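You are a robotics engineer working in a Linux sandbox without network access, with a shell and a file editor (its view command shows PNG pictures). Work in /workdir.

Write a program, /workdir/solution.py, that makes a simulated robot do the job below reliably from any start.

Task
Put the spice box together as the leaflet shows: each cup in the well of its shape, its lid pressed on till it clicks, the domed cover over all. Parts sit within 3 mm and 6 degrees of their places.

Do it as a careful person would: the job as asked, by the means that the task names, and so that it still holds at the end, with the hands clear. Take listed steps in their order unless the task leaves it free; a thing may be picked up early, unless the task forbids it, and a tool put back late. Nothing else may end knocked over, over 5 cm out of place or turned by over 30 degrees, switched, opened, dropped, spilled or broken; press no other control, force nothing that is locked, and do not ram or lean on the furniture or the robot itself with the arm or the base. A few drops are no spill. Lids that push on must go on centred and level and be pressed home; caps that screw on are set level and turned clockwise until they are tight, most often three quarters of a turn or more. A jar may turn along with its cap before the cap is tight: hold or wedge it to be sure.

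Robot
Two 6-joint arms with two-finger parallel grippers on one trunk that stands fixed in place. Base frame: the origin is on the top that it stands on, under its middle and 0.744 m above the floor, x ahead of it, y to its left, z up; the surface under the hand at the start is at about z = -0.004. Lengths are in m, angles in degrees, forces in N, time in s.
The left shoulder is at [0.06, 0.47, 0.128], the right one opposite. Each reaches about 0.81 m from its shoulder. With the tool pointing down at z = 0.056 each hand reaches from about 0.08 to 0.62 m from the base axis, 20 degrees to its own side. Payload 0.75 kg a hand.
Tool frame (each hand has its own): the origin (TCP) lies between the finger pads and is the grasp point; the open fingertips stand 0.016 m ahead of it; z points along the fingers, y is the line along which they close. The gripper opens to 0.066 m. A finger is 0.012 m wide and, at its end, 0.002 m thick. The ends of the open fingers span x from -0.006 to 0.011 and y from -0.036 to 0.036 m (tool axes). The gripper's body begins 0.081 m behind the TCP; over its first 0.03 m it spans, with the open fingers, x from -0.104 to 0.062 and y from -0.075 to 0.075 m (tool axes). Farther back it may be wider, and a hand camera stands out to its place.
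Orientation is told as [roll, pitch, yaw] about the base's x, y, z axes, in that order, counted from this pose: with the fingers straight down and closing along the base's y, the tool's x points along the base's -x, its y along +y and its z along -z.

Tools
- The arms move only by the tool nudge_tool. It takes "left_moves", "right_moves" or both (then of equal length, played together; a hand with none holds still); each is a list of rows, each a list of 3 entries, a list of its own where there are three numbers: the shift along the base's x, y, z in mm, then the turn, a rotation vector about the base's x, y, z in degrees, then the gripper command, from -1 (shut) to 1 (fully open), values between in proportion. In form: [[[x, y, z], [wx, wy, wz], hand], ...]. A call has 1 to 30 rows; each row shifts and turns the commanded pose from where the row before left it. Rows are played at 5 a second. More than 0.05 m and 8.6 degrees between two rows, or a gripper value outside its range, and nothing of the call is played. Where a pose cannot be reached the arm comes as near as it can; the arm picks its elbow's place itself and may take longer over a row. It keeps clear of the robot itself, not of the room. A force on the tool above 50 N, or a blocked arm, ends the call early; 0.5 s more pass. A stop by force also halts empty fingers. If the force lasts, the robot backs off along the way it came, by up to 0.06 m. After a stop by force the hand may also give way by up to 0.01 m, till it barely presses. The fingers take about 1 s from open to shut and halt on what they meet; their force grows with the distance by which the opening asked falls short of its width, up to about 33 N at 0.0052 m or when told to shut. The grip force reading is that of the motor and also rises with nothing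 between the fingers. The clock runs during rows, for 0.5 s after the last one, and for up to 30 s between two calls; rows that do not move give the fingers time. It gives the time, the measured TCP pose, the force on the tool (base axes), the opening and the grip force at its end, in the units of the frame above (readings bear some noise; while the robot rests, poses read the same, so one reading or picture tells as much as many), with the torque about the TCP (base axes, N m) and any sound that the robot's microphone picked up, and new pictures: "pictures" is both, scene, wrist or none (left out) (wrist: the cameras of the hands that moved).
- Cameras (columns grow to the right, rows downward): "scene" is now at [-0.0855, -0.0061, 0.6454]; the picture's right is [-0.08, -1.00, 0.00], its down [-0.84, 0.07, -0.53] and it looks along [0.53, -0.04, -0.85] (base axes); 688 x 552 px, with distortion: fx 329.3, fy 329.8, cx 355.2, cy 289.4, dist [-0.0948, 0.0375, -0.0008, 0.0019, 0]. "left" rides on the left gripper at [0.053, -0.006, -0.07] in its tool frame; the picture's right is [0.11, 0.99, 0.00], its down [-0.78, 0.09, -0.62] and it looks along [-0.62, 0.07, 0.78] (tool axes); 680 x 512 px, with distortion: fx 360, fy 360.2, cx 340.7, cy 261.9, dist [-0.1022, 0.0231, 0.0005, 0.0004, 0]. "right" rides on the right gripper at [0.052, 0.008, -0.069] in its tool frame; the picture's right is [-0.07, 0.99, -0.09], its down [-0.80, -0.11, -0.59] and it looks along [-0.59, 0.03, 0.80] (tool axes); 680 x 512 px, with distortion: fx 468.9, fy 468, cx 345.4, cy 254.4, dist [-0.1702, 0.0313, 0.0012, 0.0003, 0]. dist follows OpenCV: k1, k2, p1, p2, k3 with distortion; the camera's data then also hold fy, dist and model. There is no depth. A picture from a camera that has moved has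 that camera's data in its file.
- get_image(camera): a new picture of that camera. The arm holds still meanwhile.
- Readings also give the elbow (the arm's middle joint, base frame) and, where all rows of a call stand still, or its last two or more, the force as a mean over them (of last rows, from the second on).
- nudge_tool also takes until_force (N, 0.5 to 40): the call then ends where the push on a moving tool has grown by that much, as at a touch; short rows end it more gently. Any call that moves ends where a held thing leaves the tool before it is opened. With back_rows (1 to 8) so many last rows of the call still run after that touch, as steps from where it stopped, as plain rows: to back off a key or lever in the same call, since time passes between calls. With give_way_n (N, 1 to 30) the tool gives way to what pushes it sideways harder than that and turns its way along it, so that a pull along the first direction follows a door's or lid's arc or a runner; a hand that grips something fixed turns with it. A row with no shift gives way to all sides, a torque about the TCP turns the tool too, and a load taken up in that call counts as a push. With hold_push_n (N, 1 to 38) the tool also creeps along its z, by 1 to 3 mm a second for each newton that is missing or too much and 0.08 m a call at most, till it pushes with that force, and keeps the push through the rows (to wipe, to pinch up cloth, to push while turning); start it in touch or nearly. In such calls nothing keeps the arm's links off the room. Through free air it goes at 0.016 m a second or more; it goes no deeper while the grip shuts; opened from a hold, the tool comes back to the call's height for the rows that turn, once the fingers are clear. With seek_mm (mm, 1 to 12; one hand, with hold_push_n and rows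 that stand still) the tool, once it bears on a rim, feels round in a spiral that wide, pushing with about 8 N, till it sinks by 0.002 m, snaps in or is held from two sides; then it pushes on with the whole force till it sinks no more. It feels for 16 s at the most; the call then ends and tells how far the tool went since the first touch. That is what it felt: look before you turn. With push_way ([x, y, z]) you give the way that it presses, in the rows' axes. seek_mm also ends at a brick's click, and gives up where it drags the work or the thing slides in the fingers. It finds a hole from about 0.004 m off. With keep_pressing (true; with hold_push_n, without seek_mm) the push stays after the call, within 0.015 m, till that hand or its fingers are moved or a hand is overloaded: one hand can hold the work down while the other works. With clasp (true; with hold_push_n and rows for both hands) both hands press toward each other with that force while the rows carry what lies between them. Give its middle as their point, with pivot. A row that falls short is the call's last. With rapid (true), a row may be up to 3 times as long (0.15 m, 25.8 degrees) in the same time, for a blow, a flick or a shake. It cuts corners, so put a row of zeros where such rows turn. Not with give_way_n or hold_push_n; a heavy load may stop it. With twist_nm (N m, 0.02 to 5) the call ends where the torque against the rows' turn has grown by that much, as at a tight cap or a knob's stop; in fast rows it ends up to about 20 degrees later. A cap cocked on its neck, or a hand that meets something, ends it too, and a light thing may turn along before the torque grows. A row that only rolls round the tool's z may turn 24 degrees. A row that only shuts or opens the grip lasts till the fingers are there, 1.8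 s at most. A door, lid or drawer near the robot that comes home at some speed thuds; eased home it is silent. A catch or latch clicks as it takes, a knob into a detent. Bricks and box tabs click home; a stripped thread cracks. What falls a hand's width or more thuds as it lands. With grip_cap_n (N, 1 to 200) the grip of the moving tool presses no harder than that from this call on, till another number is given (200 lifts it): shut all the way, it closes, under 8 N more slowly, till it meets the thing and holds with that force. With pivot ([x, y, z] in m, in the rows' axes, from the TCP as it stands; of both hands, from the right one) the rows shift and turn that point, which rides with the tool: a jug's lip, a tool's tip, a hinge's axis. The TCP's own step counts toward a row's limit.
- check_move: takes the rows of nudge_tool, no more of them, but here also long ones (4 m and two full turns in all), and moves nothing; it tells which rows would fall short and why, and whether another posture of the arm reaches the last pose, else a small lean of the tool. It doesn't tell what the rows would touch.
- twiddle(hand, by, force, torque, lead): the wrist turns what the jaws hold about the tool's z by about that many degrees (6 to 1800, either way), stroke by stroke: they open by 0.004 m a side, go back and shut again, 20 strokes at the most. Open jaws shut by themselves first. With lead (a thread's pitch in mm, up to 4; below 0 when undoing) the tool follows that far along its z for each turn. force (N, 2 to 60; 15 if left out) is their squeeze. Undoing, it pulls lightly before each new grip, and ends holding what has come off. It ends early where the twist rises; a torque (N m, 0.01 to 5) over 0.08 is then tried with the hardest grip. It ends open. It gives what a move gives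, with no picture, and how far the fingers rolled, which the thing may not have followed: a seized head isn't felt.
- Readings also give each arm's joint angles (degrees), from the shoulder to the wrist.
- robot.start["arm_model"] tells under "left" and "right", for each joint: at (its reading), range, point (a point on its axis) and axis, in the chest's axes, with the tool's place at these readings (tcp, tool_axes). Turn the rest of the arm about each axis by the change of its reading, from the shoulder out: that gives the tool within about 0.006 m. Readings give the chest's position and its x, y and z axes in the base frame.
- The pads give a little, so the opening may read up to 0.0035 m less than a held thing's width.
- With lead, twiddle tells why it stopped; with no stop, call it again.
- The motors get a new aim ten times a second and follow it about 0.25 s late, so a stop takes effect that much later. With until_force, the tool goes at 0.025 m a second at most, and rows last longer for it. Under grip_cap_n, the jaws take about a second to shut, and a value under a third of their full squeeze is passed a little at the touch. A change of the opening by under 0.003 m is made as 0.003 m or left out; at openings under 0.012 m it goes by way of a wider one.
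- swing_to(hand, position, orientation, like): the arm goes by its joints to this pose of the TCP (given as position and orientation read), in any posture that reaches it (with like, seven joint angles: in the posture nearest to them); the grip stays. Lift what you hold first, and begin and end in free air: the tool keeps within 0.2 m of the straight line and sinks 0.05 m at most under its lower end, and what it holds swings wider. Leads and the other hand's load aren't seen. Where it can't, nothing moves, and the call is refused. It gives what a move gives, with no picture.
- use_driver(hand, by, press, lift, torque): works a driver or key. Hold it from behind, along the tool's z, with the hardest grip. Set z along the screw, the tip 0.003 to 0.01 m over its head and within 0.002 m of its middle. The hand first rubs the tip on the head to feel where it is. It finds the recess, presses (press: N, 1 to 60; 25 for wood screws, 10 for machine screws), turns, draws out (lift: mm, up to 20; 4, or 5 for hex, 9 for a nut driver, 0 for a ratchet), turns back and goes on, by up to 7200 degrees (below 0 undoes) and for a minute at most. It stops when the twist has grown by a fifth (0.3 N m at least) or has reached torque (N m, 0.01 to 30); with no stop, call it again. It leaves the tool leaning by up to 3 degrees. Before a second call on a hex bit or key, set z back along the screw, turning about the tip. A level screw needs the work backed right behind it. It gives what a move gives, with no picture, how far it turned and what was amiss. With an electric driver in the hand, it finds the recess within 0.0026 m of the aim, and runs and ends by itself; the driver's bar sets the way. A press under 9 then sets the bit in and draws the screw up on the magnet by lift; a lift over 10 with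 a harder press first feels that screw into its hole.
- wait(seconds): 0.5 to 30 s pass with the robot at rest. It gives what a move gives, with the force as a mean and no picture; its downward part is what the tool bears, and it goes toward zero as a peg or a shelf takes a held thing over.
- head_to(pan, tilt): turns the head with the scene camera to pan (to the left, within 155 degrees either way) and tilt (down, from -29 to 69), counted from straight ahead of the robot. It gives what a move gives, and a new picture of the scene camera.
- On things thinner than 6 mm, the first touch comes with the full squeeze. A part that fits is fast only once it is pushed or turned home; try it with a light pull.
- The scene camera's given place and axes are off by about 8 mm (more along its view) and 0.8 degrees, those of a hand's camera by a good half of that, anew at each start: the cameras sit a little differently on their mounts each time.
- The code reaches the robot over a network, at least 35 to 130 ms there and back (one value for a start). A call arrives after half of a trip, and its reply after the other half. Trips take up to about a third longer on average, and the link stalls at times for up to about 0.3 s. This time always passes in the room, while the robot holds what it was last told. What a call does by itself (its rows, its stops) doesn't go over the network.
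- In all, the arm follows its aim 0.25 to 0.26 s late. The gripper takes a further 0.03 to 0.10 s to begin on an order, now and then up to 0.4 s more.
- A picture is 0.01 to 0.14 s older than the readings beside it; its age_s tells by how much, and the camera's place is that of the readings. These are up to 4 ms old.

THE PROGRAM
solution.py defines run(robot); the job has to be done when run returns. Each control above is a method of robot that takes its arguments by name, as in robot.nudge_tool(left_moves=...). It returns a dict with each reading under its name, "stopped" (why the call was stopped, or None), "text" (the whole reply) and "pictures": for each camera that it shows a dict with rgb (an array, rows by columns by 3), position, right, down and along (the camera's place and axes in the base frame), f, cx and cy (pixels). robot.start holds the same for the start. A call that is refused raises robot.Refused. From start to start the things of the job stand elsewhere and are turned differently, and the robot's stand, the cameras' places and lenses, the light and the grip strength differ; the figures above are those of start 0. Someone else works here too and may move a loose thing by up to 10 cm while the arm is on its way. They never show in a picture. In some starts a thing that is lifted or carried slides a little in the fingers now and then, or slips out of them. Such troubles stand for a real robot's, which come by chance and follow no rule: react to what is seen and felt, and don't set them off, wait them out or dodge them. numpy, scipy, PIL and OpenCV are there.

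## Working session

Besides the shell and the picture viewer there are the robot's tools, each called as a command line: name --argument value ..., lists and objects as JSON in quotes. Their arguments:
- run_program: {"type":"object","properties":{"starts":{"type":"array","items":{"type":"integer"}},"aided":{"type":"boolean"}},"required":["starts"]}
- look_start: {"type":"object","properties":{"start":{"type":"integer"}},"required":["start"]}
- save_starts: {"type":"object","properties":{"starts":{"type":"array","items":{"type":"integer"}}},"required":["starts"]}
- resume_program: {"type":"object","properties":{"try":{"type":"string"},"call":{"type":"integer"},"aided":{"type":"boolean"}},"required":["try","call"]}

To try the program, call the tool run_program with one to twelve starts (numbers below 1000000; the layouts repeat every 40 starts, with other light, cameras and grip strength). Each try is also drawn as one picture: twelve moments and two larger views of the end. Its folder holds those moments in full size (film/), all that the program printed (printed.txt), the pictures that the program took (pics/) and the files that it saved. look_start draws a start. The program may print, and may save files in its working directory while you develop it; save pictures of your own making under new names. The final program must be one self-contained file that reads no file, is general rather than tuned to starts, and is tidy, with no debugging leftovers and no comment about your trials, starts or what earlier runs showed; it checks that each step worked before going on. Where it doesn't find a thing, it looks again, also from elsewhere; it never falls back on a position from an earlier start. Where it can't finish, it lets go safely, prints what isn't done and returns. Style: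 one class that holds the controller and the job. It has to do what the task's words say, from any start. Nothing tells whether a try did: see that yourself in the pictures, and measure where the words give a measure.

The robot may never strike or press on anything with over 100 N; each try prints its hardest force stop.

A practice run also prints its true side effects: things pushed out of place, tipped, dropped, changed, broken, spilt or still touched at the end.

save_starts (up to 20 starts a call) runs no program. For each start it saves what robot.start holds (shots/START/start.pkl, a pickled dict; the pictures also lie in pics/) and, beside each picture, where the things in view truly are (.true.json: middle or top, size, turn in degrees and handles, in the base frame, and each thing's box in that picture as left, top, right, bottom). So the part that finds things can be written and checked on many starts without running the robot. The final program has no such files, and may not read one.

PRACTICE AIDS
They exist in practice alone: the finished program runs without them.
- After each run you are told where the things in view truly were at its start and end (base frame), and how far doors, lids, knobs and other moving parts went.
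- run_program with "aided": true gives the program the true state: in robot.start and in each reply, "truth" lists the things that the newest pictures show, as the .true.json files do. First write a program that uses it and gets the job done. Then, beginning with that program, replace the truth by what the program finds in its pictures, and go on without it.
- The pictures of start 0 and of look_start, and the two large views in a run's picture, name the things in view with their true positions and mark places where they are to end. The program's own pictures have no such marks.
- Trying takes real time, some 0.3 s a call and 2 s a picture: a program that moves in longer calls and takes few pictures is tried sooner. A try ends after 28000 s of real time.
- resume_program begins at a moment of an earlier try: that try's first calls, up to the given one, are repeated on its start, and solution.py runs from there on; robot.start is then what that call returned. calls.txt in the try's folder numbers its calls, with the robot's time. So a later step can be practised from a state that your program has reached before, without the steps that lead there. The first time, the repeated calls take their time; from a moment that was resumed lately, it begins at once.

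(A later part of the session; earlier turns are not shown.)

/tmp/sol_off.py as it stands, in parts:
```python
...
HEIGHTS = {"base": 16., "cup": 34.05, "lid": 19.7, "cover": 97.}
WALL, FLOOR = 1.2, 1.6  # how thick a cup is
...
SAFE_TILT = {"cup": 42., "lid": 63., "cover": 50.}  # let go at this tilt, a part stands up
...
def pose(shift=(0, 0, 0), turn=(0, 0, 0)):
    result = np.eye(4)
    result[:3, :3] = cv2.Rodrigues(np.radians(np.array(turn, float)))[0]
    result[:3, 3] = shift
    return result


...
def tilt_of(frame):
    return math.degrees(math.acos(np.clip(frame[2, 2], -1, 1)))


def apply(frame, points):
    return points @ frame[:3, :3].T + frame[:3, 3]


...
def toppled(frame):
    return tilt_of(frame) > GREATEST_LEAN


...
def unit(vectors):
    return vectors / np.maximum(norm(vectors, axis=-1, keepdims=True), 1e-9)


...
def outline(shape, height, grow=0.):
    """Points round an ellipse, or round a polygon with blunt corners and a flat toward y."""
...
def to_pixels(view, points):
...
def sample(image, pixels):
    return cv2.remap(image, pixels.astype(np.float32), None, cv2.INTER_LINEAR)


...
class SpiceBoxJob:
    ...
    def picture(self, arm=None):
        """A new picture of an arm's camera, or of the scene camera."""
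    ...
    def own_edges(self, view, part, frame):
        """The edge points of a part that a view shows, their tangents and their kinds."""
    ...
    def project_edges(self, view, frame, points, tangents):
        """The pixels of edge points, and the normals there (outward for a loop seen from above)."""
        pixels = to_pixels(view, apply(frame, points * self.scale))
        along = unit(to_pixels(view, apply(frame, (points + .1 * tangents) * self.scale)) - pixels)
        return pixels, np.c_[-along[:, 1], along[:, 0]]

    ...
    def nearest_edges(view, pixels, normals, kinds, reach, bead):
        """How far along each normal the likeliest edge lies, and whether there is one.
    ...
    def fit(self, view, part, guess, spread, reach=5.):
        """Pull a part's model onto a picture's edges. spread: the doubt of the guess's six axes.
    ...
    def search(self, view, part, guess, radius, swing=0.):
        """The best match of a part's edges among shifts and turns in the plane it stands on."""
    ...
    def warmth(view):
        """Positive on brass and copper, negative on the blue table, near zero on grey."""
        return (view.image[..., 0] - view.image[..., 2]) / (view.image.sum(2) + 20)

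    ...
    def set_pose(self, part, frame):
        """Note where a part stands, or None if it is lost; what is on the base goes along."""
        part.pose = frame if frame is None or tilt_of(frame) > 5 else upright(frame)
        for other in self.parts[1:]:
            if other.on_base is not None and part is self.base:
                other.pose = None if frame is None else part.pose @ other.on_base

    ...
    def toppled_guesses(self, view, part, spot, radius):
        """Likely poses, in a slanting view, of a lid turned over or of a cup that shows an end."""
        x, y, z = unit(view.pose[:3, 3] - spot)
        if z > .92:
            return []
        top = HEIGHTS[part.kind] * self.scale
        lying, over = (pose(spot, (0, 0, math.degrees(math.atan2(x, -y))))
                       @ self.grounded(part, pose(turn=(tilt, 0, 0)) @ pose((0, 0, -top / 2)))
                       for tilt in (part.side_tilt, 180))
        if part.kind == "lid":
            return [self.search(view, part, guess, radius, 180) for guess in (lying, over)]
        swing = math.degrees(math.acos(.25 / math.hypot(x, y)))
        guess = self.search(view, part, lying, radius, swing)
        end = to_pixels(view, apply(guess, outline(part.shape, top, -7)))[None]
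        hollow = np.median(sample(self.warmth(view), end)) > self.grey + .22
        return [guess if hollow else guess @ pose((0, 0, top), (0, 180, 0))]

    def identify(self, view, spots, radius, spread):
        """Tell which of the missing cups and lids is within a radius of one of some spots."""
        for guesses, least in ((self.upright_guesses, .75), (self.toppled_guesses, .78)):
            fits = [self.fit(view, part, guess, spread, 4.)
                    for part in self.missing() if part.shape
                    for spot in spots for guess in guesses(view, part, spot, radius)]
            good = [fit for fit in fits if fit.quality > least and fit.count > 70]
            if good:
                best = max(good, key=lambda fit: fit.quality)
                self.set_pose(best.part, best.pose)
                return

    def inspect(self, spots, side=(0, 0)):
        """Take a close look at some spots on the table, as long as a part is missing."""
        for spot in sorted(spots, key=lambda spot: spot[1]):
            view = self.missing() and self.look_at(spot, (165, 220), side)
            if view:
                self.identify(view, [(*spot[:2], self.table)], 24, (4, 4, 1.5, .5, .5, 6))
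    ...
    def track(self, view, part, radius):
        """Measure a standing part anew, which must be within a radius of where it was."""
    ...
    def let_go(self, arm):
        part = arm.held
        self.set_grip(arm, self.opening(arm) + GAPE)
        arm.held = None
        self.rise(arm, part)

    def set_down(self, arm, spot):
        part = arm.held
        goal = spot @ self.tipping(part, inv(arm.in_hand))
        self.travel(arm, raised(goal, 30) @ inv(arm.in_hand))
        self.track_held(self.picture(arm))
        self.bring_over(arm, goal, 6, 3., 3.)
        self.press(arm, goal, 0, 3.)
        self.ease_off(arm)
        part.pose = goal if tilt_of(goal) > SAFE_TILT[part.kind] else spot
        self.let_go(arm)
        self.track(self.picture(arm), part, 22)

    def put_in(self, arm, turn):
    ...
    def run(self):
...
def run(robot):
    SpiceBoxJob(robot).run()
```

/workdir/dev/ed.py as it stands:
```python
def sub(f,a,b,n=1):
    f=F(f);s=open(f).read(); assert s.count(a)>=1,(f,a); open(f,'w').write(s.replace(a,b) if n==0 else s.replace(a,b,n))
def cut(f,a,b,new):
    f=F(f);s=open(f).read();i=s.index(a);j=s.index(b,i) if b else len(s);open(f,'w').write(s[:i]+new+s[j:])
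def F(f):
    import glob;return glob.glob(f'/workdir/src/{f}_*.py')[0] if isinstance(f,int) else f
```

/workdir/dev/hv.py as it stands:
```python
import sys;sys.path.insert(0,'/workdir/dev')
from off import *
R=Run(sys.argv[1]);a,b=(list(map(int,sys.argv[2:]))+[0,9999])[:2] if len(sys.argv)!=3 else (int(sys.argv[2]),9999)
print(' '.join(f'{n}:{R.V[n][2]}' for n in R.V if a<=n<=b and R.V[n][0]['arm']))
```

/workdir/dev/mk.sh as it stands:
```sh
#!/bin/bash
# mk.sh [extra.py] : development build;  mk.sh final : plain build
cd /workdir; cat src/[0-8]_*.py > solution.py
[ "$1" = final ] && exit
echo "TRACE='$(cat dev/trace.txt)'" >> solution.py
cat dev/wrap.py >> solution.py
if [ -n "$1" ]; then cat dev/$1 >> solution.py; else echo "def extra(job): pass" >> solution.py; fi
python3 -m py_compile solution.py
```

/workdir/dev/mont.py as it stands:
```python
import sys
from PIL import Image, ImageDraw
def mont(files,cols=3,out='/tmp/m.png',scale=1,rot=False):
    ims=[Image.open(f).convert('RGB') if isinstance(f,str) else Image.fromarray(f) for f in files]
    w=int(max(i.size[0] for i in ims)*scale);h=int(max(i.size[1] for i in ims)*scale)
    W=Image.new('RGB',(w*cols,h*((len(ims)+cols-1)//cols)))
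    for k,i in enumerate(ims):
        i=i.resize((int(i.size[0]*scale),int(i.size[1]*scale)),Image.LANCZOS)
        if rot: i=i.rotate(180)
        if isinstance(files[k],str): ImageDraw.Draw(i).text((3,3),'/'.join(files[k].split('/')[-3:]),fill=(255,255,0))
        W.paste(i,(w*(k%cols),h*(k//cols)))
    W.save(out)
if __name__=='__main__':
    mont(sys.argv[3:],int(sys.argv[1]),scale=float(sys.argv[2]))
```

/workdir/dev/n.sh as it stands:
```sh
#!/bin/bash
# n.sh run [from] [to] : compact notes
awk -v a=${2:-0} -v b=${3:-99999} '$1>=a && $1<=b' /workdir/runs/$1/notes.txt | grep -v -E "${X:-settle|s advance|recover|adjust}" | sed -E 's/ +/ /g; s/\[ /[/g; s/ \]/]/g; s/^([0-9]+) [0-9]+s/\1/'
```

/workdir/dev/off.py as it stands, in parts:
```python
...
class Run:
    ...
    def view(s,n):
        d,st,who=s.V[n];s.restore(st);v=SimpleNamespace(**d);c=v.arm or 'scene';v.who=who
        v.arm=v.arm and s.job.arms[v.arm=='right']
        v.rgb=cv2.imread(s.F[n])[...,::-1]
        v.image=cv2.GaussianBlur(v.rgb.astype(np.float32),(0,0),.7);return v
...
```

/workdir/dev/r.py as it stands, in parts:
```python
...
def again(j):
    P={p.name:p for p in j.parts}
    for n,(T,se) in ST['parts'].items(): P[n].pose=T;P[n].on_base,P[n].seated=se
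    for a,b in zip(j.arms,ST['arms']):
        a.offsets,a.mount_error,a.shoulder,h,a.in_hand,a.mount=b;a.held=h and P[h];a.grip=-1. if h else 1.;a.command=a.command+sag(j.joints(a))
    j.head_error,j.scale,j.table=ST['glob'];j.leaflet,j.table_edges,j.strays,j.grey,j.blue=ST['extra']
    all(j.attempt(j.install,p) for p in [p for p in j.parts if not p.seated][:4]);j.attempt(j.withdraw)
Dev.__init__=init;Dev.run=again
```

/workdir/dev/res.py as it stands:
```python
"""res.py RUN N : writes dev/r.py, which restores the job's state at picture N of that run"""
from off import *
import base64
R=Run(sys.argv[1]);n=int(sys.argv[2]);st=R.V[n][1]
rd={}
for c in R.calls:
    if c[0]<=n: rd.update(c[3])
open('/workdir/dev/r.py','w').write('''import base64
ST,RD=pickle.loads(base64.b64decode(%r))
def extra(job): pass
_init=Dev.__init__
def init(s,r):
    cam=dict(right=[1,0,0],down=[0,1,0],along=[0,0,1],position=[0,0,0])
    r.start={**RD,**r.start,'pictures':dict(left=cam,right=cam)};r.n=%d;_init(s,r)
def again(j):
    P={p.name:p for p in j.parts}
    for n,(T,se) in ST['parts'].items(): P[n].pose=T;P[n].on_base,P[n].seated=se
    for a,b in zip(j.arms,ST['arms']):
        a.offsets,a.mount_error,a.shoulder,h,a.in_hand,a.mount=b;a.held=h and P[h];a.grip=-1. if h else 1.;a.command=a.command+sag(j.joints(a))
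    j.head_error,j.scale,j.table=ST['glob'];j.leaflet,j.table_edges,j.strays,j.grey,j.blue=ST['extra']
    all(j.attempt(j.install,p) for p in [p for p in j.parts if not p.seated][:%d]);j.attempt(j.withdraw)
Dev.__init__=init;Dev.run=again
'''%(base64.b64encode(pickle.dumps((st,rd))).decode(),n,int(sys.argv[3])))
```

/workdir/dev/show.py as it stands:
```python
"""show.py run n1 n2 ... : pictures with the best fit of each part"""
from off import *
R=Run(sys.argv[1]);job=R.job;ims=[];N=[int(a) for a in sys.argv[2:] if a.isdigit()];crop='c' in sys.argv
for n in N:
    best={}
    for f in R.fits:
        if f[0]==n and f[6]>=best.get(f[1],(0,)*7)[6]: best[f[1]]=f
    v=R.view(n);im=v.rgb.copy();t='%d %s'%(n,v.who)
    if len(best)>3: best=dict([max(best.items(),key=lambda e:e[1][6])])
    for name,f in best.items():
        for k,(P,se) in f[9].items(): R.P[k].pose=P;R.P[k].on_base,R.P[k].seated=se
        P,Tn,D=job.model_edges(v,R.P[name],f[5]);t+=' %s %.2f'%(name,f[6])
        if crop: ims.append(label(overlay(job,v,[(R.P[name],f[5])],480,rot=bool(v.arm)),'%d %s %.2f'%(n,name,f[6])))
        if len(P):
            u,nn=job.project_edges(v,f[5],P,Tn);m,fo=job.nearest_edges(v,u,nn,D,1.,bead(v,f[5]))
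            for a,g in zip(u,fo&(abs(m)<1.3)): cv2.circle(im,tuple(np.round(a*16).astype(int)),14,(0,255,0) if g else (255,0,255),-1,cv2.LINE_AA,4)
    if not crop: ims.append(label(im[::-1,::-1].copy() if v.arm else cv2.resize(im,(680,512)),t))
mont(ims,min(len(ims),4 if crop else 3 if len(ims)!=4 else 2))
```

View /tmp/m.png

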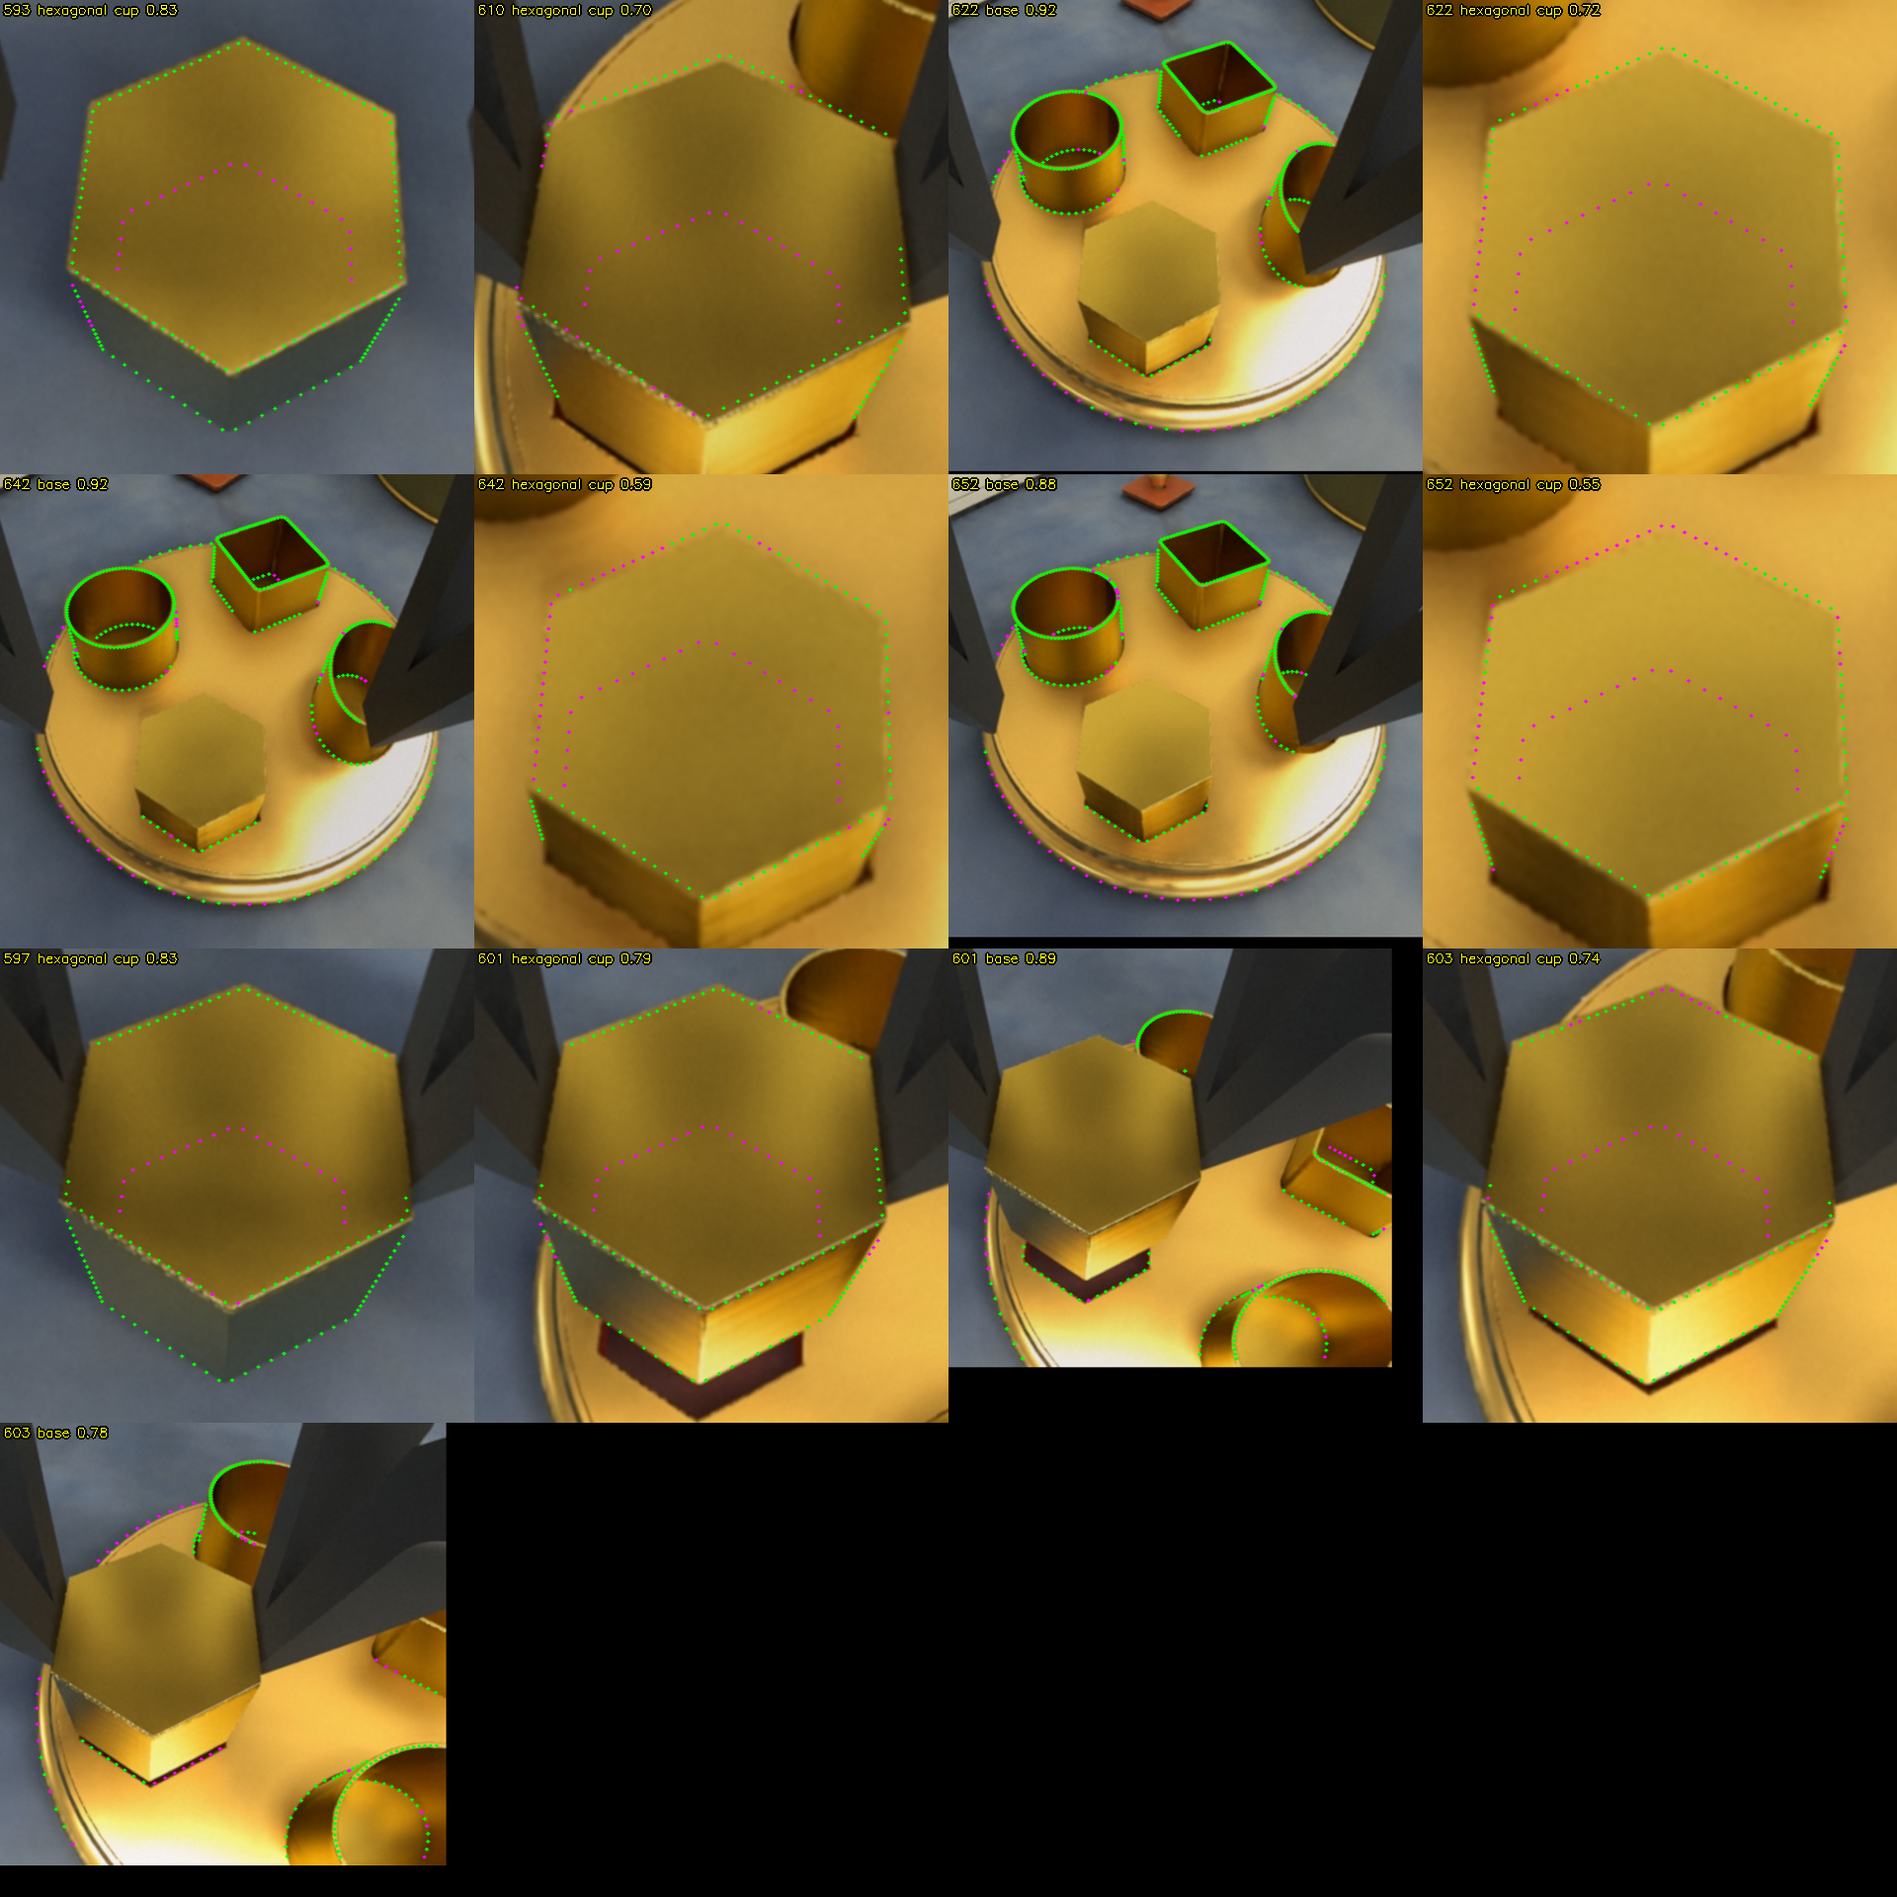

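```bash
cd /workdir/dev; python3 hv.py 040_start22 541 590; python3 show.py 040_start22 $(python3 hv.py 040_start22 541 590 | sed 's/:[a-z_]*//g') c
```

```text
548:look_at 554:look_at 562:take 564:take 570:take 574:set_down 582:set_down
```

View /tmp/m.png

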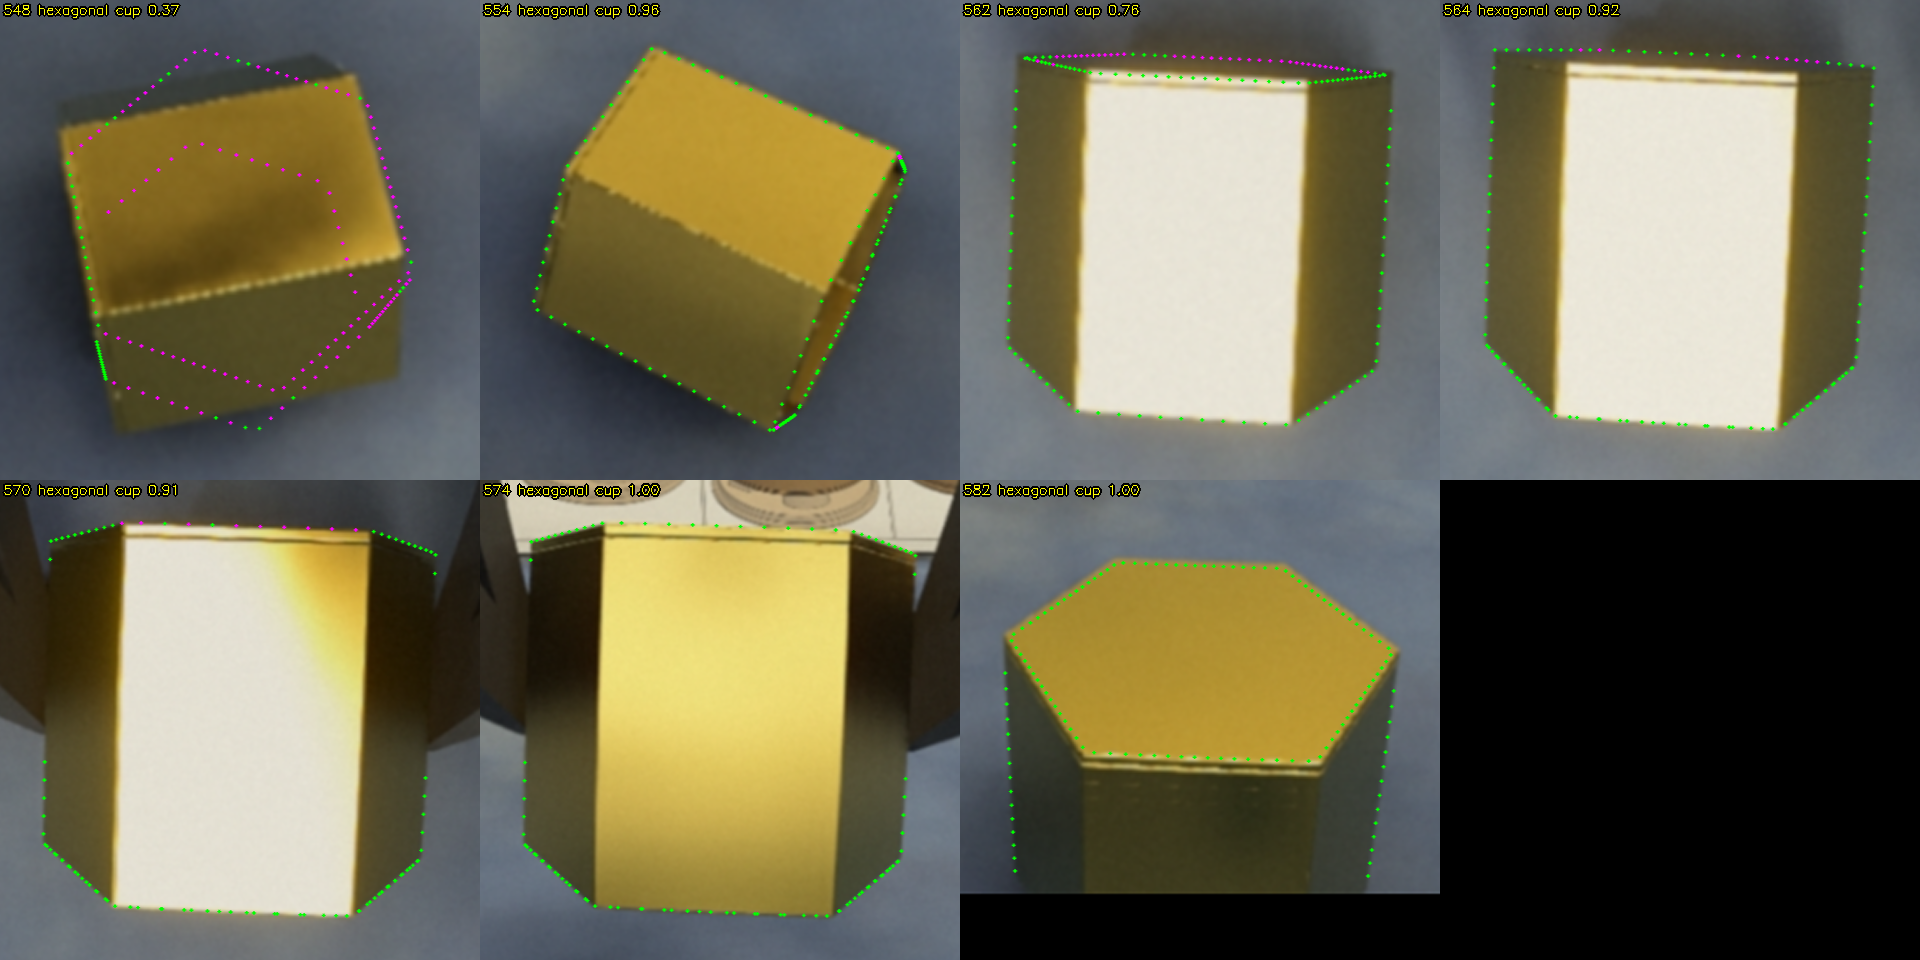

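```bash
cd /workdir/dev; cat > h2.py <<'E'
import sys;sys.path.insert(0,'/workdir/dev')
from off import *
from multiprocessing import Pool
def feat(j,v,p,T):
    top=HEIGHTS['cup']
    e=apply(inv(T),v.pose[:3,3]);z=top if e[2]>top/2 else 0
    pts=np.vstack([outline(p.shape,z)*(k,k,1) for k in (.5,.75)])
    u=to_pixels(v,apply(T,pts*j.scale))[None]
    r,g,b=sample(v.image,u)[0].T
    red=(r-g)/(r+g+20);w=sample(j.warmth(v),u)[0]-j.grey
    return [abs(e[2]-z)/norm(e-(0,0,z)),z>0,np.percentile(red,50),np.percentile(red,75),np.percentile(w,50),np.percentile(w,75),j.grey]
def one(run):
    R=Run(run);j=R.job;best={}
    for f in R.fits:
        if 'cup' in f[1] and (R.V[f[0]][2]=='look_at' or (run.startswith('040') and f[0] in(582,591,593))) and f[6]>.75 and f[6]>best.get(f[0],(0,)*7)[6]: best[f[0]]=f
    return [(run,n,f[1],tilt_of(f[5]),feat(j,R.view(n),R.P[f[1]],f[5])) for n,f in best.items()]
runs=[d.split('/')[-1] for k in('028','029','030','031','033','034','040') for d in sorted(glob.glob(f'/workdir/runs/{k}_*')) if glob.glob(d+'/log.pkl')]
A=sum(Pool(6).map(one,runs),[])
up=np.array([a[4] for a in A if a[3]<30 and not a[0].startswith('040')],float);print(len(up));print(np.percentile(up,[0,2,10,50,100],axis=0))
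for a in A:
    if a[3]>30 or a[0].startswith('040'): print(*a[:3],round(a[3]),np.array(a[4],float))
E
OMP_NUM_THREADS=1 python3 h2.py
```

```text
154
[[ 0.66  1.   -0.02 -0.02  0.01  0.04 -0.02]
 [ 0.69  1.    0.04  0.09  0.18  0.25 -0.02]
 [ 0.95  1.    0.08  0.11  0.24  0.3  -0.01]
 [ 0.96  1.    0.14  0.17  0.34  0.39  0.01]
 [ 1.    1.    0.28  0.3   0.58  0.59  0.05]]
028_start29 196 round cup 89 [ 0.63  1.   -0.01 -0.    0.12  0.12  0.  ]
029_start29 196 round cup 90 [ 0.61  0.   -0.01 -0.01  0.12  0.12  0.  ]
029_start29 249 round cup 90 [0.66 0.   0.04 0.05 0.11 0.12 0.  ]
030_start22 182 square cup 90 [0.29 1.   0.16 0.19 0.37 0.38 0.04]
030_start22 316 round cup 90 [0.4  0.   0.02 0.03 0.11 0.13 0.04]
030_start22 453 oval cup 89 [0.33 1.   0.19 0.22 0.42 0.44 0.04]
030_start22 581 hexagonal cup 90 [0.55 0.   0.03 0.03 0.15 0.15 0.04]
040_start22 128 oval cup 0 [0.95 1.   0.2  0.22 0.48 0.51 0.04]
040_start22 131 hexagonal cup 0 [0.95 1.   0.18 0.21 0.45 0.49 0.04]
040_start22 134 round cup 0 [0.96 1.   0.18 0.2  0.46 0.48 0.04]
040_start22 137 square cup 0 [0.97 1.   0.18 0.19 0.45 0.46 0.04]
040_start22 173 square cup 90 [0.44 0.   0.01 0.01 0.11 0.12 0.04]
040_start22 299 round cup 90 [0.4  0.   0.02 0.03 0.12 0.13 0.04]
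040_start22 427 oval cup 90 [0.42 0.   0.01 0.02 0.1  0.11 0.04]
040_start22 554 hexagonal cup 90 [0.09 0.   0.11 0.12 0.28 0.31 0.04]
040_start22 582 hexagonal cup 0 [0.55 1.   0.09 0.09 0.28 0.28 0.04]
040_start22 591 hexagonal cup 0 [0.9  1.   0.11 0.11 0.31 0.31 0.04]
040_start22 593 hexagonal cup 0 [0.91 1.   0.11 0.11 0.31 0.31 0.04]
040_start22 799 hexagonal cup 0 [0.95 1.   0.02 0.04 0.09 0.11 0.04]
040_start22 1005 hexagonal cup 0 [0.98 1.   0.02 0.04 0.07 0.12 0.04]
040_start22 1108 hexagonal cup 0 [0.97 1.   0.02 0.03 0.08 0.11 0.04]
```

```bash
cd /workdir/dev; python3 - <<'E'
s=open('h2.py').read()
a=s.index("    return [abs(e[2]");b=s.index("def one")
s=s[:a]+'''    N=T if z else T@pose((0,0,top*j.scale),(0,180,0))
    P,Tn,K=j.own_edges(v,p,N);m=abs(P[:,2]-FLOOR)<1e-6;sh=-1
    if m.sum()>3:
        uu,nn=j.project_edges(v,N,P[m],Tn[m]);mi,fo=j.nearest_edges(v,uu,nn,K[m],2.,3);sh=fo.mean()
    return [abs(e[2]-z)/norm(e-(0,0,z)),z>0,m.sum(),sh,np.percentile(g,10)/np.percentile(g,90),np.percentile(w,50),np.percentile(w,90)-np.percentile(w,10)]
'''+s[b:]
s+='''
print()
for a in sorted(A,key=lambda a:a[4][3])[:30]:
    if a[3]<30: print(*a[:3],np.array(a[4],float))
'''
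open('h2.py','w').write(s)
E
OMP_NUM_THREADS=1 python3 h2.py
```

```text
154
[[ 0.66  1.    0.   -1.    0.17  0.01  0.03]
 [ 0.69  1.   10.36  0.82  0.18  0.18  0.09]
 [ 0.95  1.   21.    0.88  0.21  0.24  0.14]
 [ 0.96  1.   24.    1.    0.3   0.34  0.21]
 [ 1.    1.   48.    1.    0.94  0.58  0.54]]
028_start29 196 round cup 89 [0.63 1.   8.   0.38 0.87 0.12 0.02]
029_start29 196 round cup 90 [0.61 0.   6.   1.   0.85 0.12 0.02]
029_start29 249 round cup 90 [0.66 0.   8.   0.38 0.83 0.11 0.02]
030_start22 182 square cup 90 [ 0.29  1.    0.   -1.    0.43  0.37  0.09]
030_start22 316 round cup 90 [ 0.4   0.    0.   -1.    0.7   0.11  0.05]
030_start22 453 oval cup 89 [ 0.33  1.    0.   -1.    0.48  0.42  0.09]
030_start22 581 hexagonal cup 90 [ 0.55  0.    0.   -1.    0.92  0.15  0.02]
040_start22 128 oval cup 0 [ 0.95  1.   23.    0.96  0.27  0.48  0.22]
040_start22 131 hexagonal cup 0 [ 0.95  1.   22.    0.64  0.23  0.45  0.19]
040_start22 134 round cup 0 [ 0.96  1.   25.    1.    0.29  0.46  0.16]
040_start22 137 square cup 0 [ 0.97  1.   22.    0.82  0.31  0.45  0.16]
040_start22 173 square cup 90 [ 0.44  0.    0.   -1.    0.59  0.11  0.02]
040_start22 299 round cup 90 [ 0.4   0.    0.   -1.    0.7   0.12  0.05]
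040_start22 427 oval cup 90 [ 0.42  0.    0.   -1.    0.85  0.1   0.05]
040_start22 554 hexagonal cup 90 [ 0.09  0.    0.   -1.    0.82  0.28  0.09]
040_start22 582 hexagonal cup 0 [ 0.55  1.    0.   -1.    0.92  0.28  0.02]
040_start22 591 hexagonal cup 0 [ 0.9   1.   23.    0.    0.71  0.31  0.01]
040_start22 593 hexagonal cup 0 [ 0.91  1.   24.    0.    0.74  0.31  0.01]
040_start22 799 hexagonal cup 0 [0.95 1.   5.   1.   0.21 0.09 0.15]
040_start22 1005 hexagonal cup 0 [ 0.98  1.    1.   -1.    0.09  0.07  0.16]
040_start22 1108 hexagonal cup 0 [ 0.97  1.    1.   -1.    0.12  0.08  0.13]

033_start172 103 oval cup [ 0.68  1.    0.   -1.    0.71  0.43  0.06]
040_start22 582 hexagonal cup [ 0.55  1.    0.   -1.    0.92  0.28  0.02]
040_start22 1005 hexagonal cup [ 0.98  1.    1.   -1.    0.09  0.07  0.16]
040_start22 1108 hexagonal cup [ 0.97  1.    1.   -1.    0.12  0.08  0.13]
040_start22 591 hexagonal cup [ 0.9   1.   23.    0.    0.71  0.31  0.01]
040_start22 593 hexagonal cup [ 0.91  1.   24.    0.    0.74  0.31  0.01]
040_start22 131 hexagonal cup [ 0.95  1.   22.    0.64  0.23  0.45  0.19]
033_start170 88 oval cup [ 1.    1.   48.    0.79  0.94  0.01  0.16]
030_start22 131 hexagonal cup [ 0.95  1.   22.    0.82  0.23  0.46  0.2 ]
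030_start22 137 square cup [ 0.97  1.   22.    0.82  0.32  0.45  0.16]
040_start22 137 square cup [ 0.97  1.   22.    0.82  0.31  0.45  0.16]
034_start164 94 hexagonal cup [ 0.97  1.   23.    0.83  0.37  0.37  0.16]
033_start172 91 round cup [ 0.96  1.   25.    0.84  0.19  0.31  0.21]
033_start161 89 square cup [ 0.97  1.   32.    0.84  0.54  0.25  0.28]
034_start180 130 hexagonal cup [ 0.95  1.   27.    0.85  0.7   0.44  0.15]
034_start165 94 square cup [ 0.95  1.   21.    0.86  0.27  0.35  0.17]
031_start62 97 square cup [ 0.96  1.   22.    0.86  0.39  0.37  0.14]
034_start162 91 square cup [ 0.96  1.   22.    0.86  0.33  0.42  0.26]
031_start68 94 oval cup [ 0.94  1.   23.    0.87  0.24  0.46  0.43]
033_start161 86 hexagonal cup [ 1.    1.   48.    0.88  0.42  0.11  0.32]
```

```bash
cd /workdir/dev; cat > /tmp/e.py <<'E'
import sys;sys.path.insert(0,'/workdir/dev')
from ed import *
sub(6,"""        guess = self.search(view, part, lying, radius, swing)
        end = to_pixels(view, apply(guess, outline(part.shape, top, -7)))[None]
        hollow = np.median(sample(self.warmth(view), end)) > self.grey + .22
        return [guess if hollow else guess @ pose((0, 0, top), (0, 180, 0))]
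""","""        guess = self.search(view, part, lying, radius, swing)
        return [guess, self.end_for_end(guess)]

    def end_for_end(self, frame):
        return frame @ pose((0, 0, HEIGHTS["cup"] * self.scale), (0, 180, 0))

    def right_way_round(self, fit):
        \"\"\"A fitted cup's pose, according as the end that it shows is its mouth or its bottom.

        A lying cup's bottom mirrors the blue table; a standing cup's mouth shows its floor.
        \"\"\"
        middle = HEIGHTS["cup"] / 2
        facing = unit(apply(inv(fit.pose), fit.view.pose[:3, 3]) - (0, 0, middle))[2]
        frame = fit.pose if facing > 0 else self.end_for_end(fit.pose)
        if toppled(frame):
            end = apply(frame, outline(fit.part.shape, 2 * middle, -7) * self.scale)
            warmth = sample(self.warmth(fit.view), to_pixels(fit.view, end)[None])
            hollow = np.median(warmth) > self.grey + .22
        else:
            hollow = facing < .85 or np.isclose(fit.points[:, 2], FLOOR).sum() > 2
        return frame if hollow else self.end_for_end(frame)
""")
sub(6,"""                self.set_pose(best.part, best.pose)
                return
""","""                is_cup = best.part.kind == "cup"
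                self.set_pose(best.part, self.right_way_round(best) if is_cup else best.pose)
                return
""")
sub(8,"""        part.pose = goal if tilt_of(goal) > SAFE_TILT[part.kind] else spot
        self.let_go(arm)
        self.track(self.picture(arm), part, 22)
""","""        part.pose = None if tilt_of(goal) > 1 else spot  # a tipped part may fall either way
        self.let_go(arm)
        if part.pose is not None:
            self.track(self.picture(arm), part, 22)
""")
E
python3 /tmp/e.py; cat > h3.py <<'E'
import sys;sys.path.insert(0,'/workdir/dev')
from off import *
from multiprocessing import Pool
def one(run):
    R=Run(run);j=R.job;best={};out=[]
    for f in R.fits:
        if 'cup' in f[1] and (R.V[f[0]][2]=='look_at' or (run.startswith('040') and f[0] in(582,591,593))) and f[6]>.75 and f[6]>best.get(f[0],(0,)*7)[6]: best[f[0]]=f
    for n,f in best.items():
        v=R.view(n);k=j.fit(v,R.P[f[1]],f[2],f[3],f[4])
        if k.count>70: out.append((run,n,f[1],round(tilt_of(k.pose)),int(np.isclose(k.points[:,2],FLOOR).sum()),round(tilt_of(inv(k.pose)@j.right_way_round(k)))))
    return out
runs=[d.split('/')[-1] for k in('026','028','029','030','031','033','034','040') for d in sorted(glob.glob(f'/workdir/runs/{k}_*')) if glob.glob(d+'/log.pkl')]
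A=sum(Pool(6).map(one,runs),[]);print(len(A))
for a in A:
    if a[4]<15 or a[5]: print(*a)
E
OMP_NUM_THREADS=1 python3 h3.py
```

```text
219
026_start20 83 hexagonal cup 0 14 0
026_start21 83 hexagonal cup 1 12 0
026_start24 93 square cup 1 12 0
026_start25 83 square cup 0 10 0
026_start27 124 square cup 0 13 0
026_start28 139 oval cup 0 12 0
026_start29 94 square cup 1 12 0
026_start86 83 oval cup 0 10 0
026_start86 91 square cup 1 12 0
028_start29 196 round cup 88 0 180
029_start29 196 round cup 90 0 0
029_start29 249 round cup 90 0 0
030_start22 182 square cup 90 0 0
030_start22 316 round cup 90 0 0
030_start22 453 oval cup 90 0 0
030_start22 581 hexagonal cup 90 0 0
031_start25 83 square cup 0 10 0
031_start61 83 hexagonal cup 1 10 0
031_start65 91 square cup 0 11 0
031_start67 85 square cup 0 13 0
031_start68 184 round cup 0 9 0
033_start172 103 oval cup 0 0 0
033_start176 97 square cup 0 13 0
033_start177 126 square cup 0 0 0
034_start162 91 square cup 0 11 0
034_start163 87 square cup 1 14 0
034_start167 100 round cup 0 8 0
040_start22 131 hexagonal cup 0 12 0
040_start22 137 square cup 0 12 0
040_start22 173 square cup 90 0 0
040_start22 299 round cup 90 0 0
040_start22 427 oval cup 90 0 0
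040_start22 554 hexagonal cup 90 0 180
040_start22 582 hexagonal cup 0 0 0
040_start22 591 hexagonal cup 0 0 180
040_start22 593 hexagonal cup 0 0 180
```

```bash
cd /workdir/dev; python3 res.py 040_start22 582 1; (cat r.py; echo "ST['parts']['hexagonal cup']=(None,(None,False))") > r2.py; ./mk.sh r2.py
```

```text
(no output)
```

resume_program --try "040_start22" --call 582

```text
start 22: the program ran to its end; ended at 992 s after 153 calls; force stops 0; side effects: none; picture: runs/041_start22/film.png
truly, at the start (base frame, m): spice box base middle [0.333, -0.015, 0.005], turned -111.0 degrees; round spice cup middle [0.316, 0.333, 0.014], turned 72.0 degrees; square spice cup middle [0.349, 0.415, 0.014], turned -97.0 degrees; hexagonal spice cup middle [0.248, 0.26, 0.014], turned -146.0 degrees; oval spice cup middle [0.351, 0.182, 0.014], turned 177.0 degrees; domed cover middle [0.318, -0.34, 0.047], turned 170.0 degrees; round copper lid middle [0.041, -0.105, 0.007], turned -50.0 degrees; square copper lid middle [0.443, -0.133, 0.007], turned 178.0 degrees; hexagonal copper lid middle [0.491, 0.165, 0.007], turned -121.0 degrees; oval copper lid middle [0.236, -0.134, 0.007], turned -127.0 degrees; leaflet middle [0.639, 0.024, 0.138], turned -96.0 degrees
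truly, at the end (base frame, m): spice box base middle [0.333, -0.015, 0.005], turned -111.0 degrees; round spice cup middle [0.376, 0.004, 0.02], turned 42.0 degrees; square spice cup middle [0.352, -0.057, 0.019], turned 158.0 degrees; hexagonal spice cup middle [0.314, 0.029, 0.019], turned 128.0 degrees; oval spice cup middle [0.291, -0.033, 0.02], turned -66.0 degrees; domed cover middle [0.313, -0.259, 0.047], turned 168.0 degrees; round copper lid middle [0.041, -0.105, 0.007], turned -50.0 degrees; square copper lid middle [0.443, -0.133, 0.007], turned 178.0 degrees; hexagonal copper lid middle [0.491, 0.165, 0.007], turned -121.0 degrees; oval copper lid middle [0.236, -0.134, 0.007], turned -127.0 degrees
```

```bash
cd /workdir/dev; X='track base|sits|settle|press ' ./n.sh 041_start22 | cut -c1-140 | head -60
```

```text
582 advance hexagonal cup
593 PLAN hexagonal cup left e15.9 lean40 RELAY [219.4 224.6] [190. 0.] 6.5s
597 track hexagonal cup q0.97/139 [-1.5 -0.2 -1.2] [-0.3 -0.4 0.1] z33.5
599 track hexagonal cup q0.95/136 [-0.3 0. -0.3] [0. 0.1 -0.1] z33.2
603 held 3 q1.00/95 [0.5 -0.1 -0.3] [-0.2 0.9 0.1] pinch [-0.5 -0.1 14.2] w37.5
604 set_down left [190. 0. -1.8][0. 0. -120.]
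608 held 3 q0.98/94 [0. -0.4 -0.3] [0.2 0.6 1.2] pinch [0. 0.2 14.2] w37.5
617 advance hexagonal cup
634 PLAN hexagonal cup left e2.8 lean57 RELAY [192.5 23.8] [115. -75.] 2.2s
638 track hexagonal cup q0.90/107 [-0.2 1.1 1.6] [-1.7 3.3 -0.2] z20.0
640 track hexagonal cup q0.83/131 [0. 0.2 -1.1] [2.2 -3.1 -0.2] z18.9
644 held 3 q0.91/90 [-0.1 -0.6 -1.3] [-0.4 -0.3 0.1] pinch [-1.4 -0.1 8.1] w43.2
645 set_down left [115. -75. -1.8][0. 0. -30.]
649 held 3 q1.00/99 [-0.1 -0.4 -0.1] [-0.4 0.2 0.] pinch [-1.6 0.1 8.2] w43.2
659 advance hexagonal cup
670 PLAN hexagonal cup right e1.8 lean-0 final [115.3 -78.3] [310.3 27.9] 1.0s
674 track hexagonal cup q0.96/160 [0.1 0. 0.3] [-0.2 -0.3 -0.4] z-1.5
676 track hexagonal cup q0.95/160 [0.3 0. -0.1] [-0.2 -0.3 0.] z-1.7
681 held 3 q0.95/145 [-0.1 -0. -0.3] [-0.1 -0.6 0.1] pinch [4.4 -0.2 8.9] w37.5
685 held 3 q0.93/141 [-0. -0.1 -0.3] [-0.1 -0. -0.] pinch [4.4 -0.3 9.2] w37.5
690 held 3 q0.89/136 [-0. 0.1 0.1] [0.1 -0.1 -0.] pinch [4.5 -0.2 9.1] w37.5
696 held 3 q0.87/105 [0.2 0.1 0.1] [-0.1 -0.2 0.4] pinch [4.4 -0.1 9.] w37.5
696 seat put_in q0.86 [0.4 6.3 0.4]
700 advance hexagonal cup
705 PLAN hexagonal cup right e0.3 lean-0 final [311. 29.3] [310.7 29.1] 1.1s
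707 press_cup right hexagonal cup
708 seat look_over q0.98 [0.4 6.5 0.4]
708 seat press_cup q0.98 [0.4 6.5 0.4]
733 seat look_over q0.93 [0.1 -0.4 0.6]
733 seat check_seated q0.93 [0.1 -0.4 0.6]
735 real 166
```

```bash
cd /workdir/dev; python3 hv.py 034_start181 | tr ' ' '\n' | tail -9 | tr '\n' ' '; N=$(python3 hv.py 034_start181 | tr ' ' '\n' | grep put_in | tail -3 | head -1 | cut -d: -f1); echo N=$N; python3 res.py 034_start181 $N 0; sed 's/j.attempt(j.withdraw)/j.recover();j.attempt(j.put_away)/' r.py > r2.py; ./mk.sh r2.py
```

```text
511:look_over 519:advance 523:take 526:take 529:take 533:put_in 536:put_in 544:put_in 549:look_over N=533
```

resume_program --try "034_start181" --call 533

```text
start 181: the program ran to its end; ended at 726 s after 17 calls; force stops 0; side effects: none; picture: runs/042_start181/film.png
truly, at the start (base frame, m): spice box base middle [0.342, 0.011, 0.005], turned -45.0 degrees; round spice cup middle [0.145, 0.079, 0.015], turned 164.0 degrees; square spice cup middle [0.399, 0.197, 0.015], turned 157.0 degrees; hexagonal spice cup middle [0.499, -0.061, 0.015], turned 178.0 degrees; oval spice cup middle [0.433, 0.125, 0.015], turned -165.0 degrees; domed cover middle [0.377, -0.342, 0.046], turned 85.0 degrees; round copper lid middle [0.203, -0.206, 0.007], turned 103.0 degrees; square copper lid middle [0.299, -0.188, 0.007], turned 161.0 degrees; hexagonal copper lid middle [0.207, -0.421, 0.007], turned 173.0 degrees; oval copper lid middle [0.084, 0.012, 0.007], turned -95.0 degrees; leaflet middle [0.643, -0.174, 0.127], turned -97.0 degrees
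truly, at the end (base frame, m): spice box base middle [0.342, 0.009, 0.005], turned -45.0 degrees; round spice cup middle [0.342, 0.055, 0.019], turned -166.0 degrees; square spice cup middle [0.389, 0.009, 0.019], turned -135.0 degrees; hexagonal spice cup middle [0.296, 0.008, 0.019], turned -45.0 degrees; oval spice cup middle [0.343, -0.037, 0.019], turned -179.0 degrees; domed cover middle [0.165, -0.073, 0.046], turned 160.0 degrees; round copper lid middle [0.342, 0.055, 0.043], turned 122.0 degrees; square copper lid middle [0.389, 0.009, 0.043], turned 136.0 degrees; hexagonal copper lid middle [0.296, 0.008, 0.043], turned -165.0 degrees; oval copper lid middle [0.343, -0.037, 0.043], turned -177.0 degrees
```

```bash
cd /workdir/dev; X='zzz' ./n.sh 042_start181 | cut -c1-140 | head -30
```

```text
533 recover
537 PLAN cover right e0.0 lean12 RELAY [341.1 9.1] [165. -75.] 0.5s
537 set_down right [165. -75. -3.6][0. 0. 75.]
540 held 3 q0.86/113 [-1.5 -0.6 -0.4] [-0.2 1. -0.] pinch [4.3 -0.3 9.6] w22.4
541 settle 1 [0.3 0.5 -2.] [-0.3 0.3 0.]
542 press 3.0 [0.3 0.7 0.3] F [2.1 5.9 5.2]
548 track cover q0.85/146 [0.9 0.2 0.2] [0. -0.4 -0.] z0.2
550 real 17
```

```bash
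cd /workdir/dev; awk 'length>100' ../src/*.py; ./mk.sh; rm -rf /tmp/src_043; cp -r ../src /tmp/src_043; df -h /workdir | tail -1
```

```text
/dev/vda        252G   13G   69G  16% /
```

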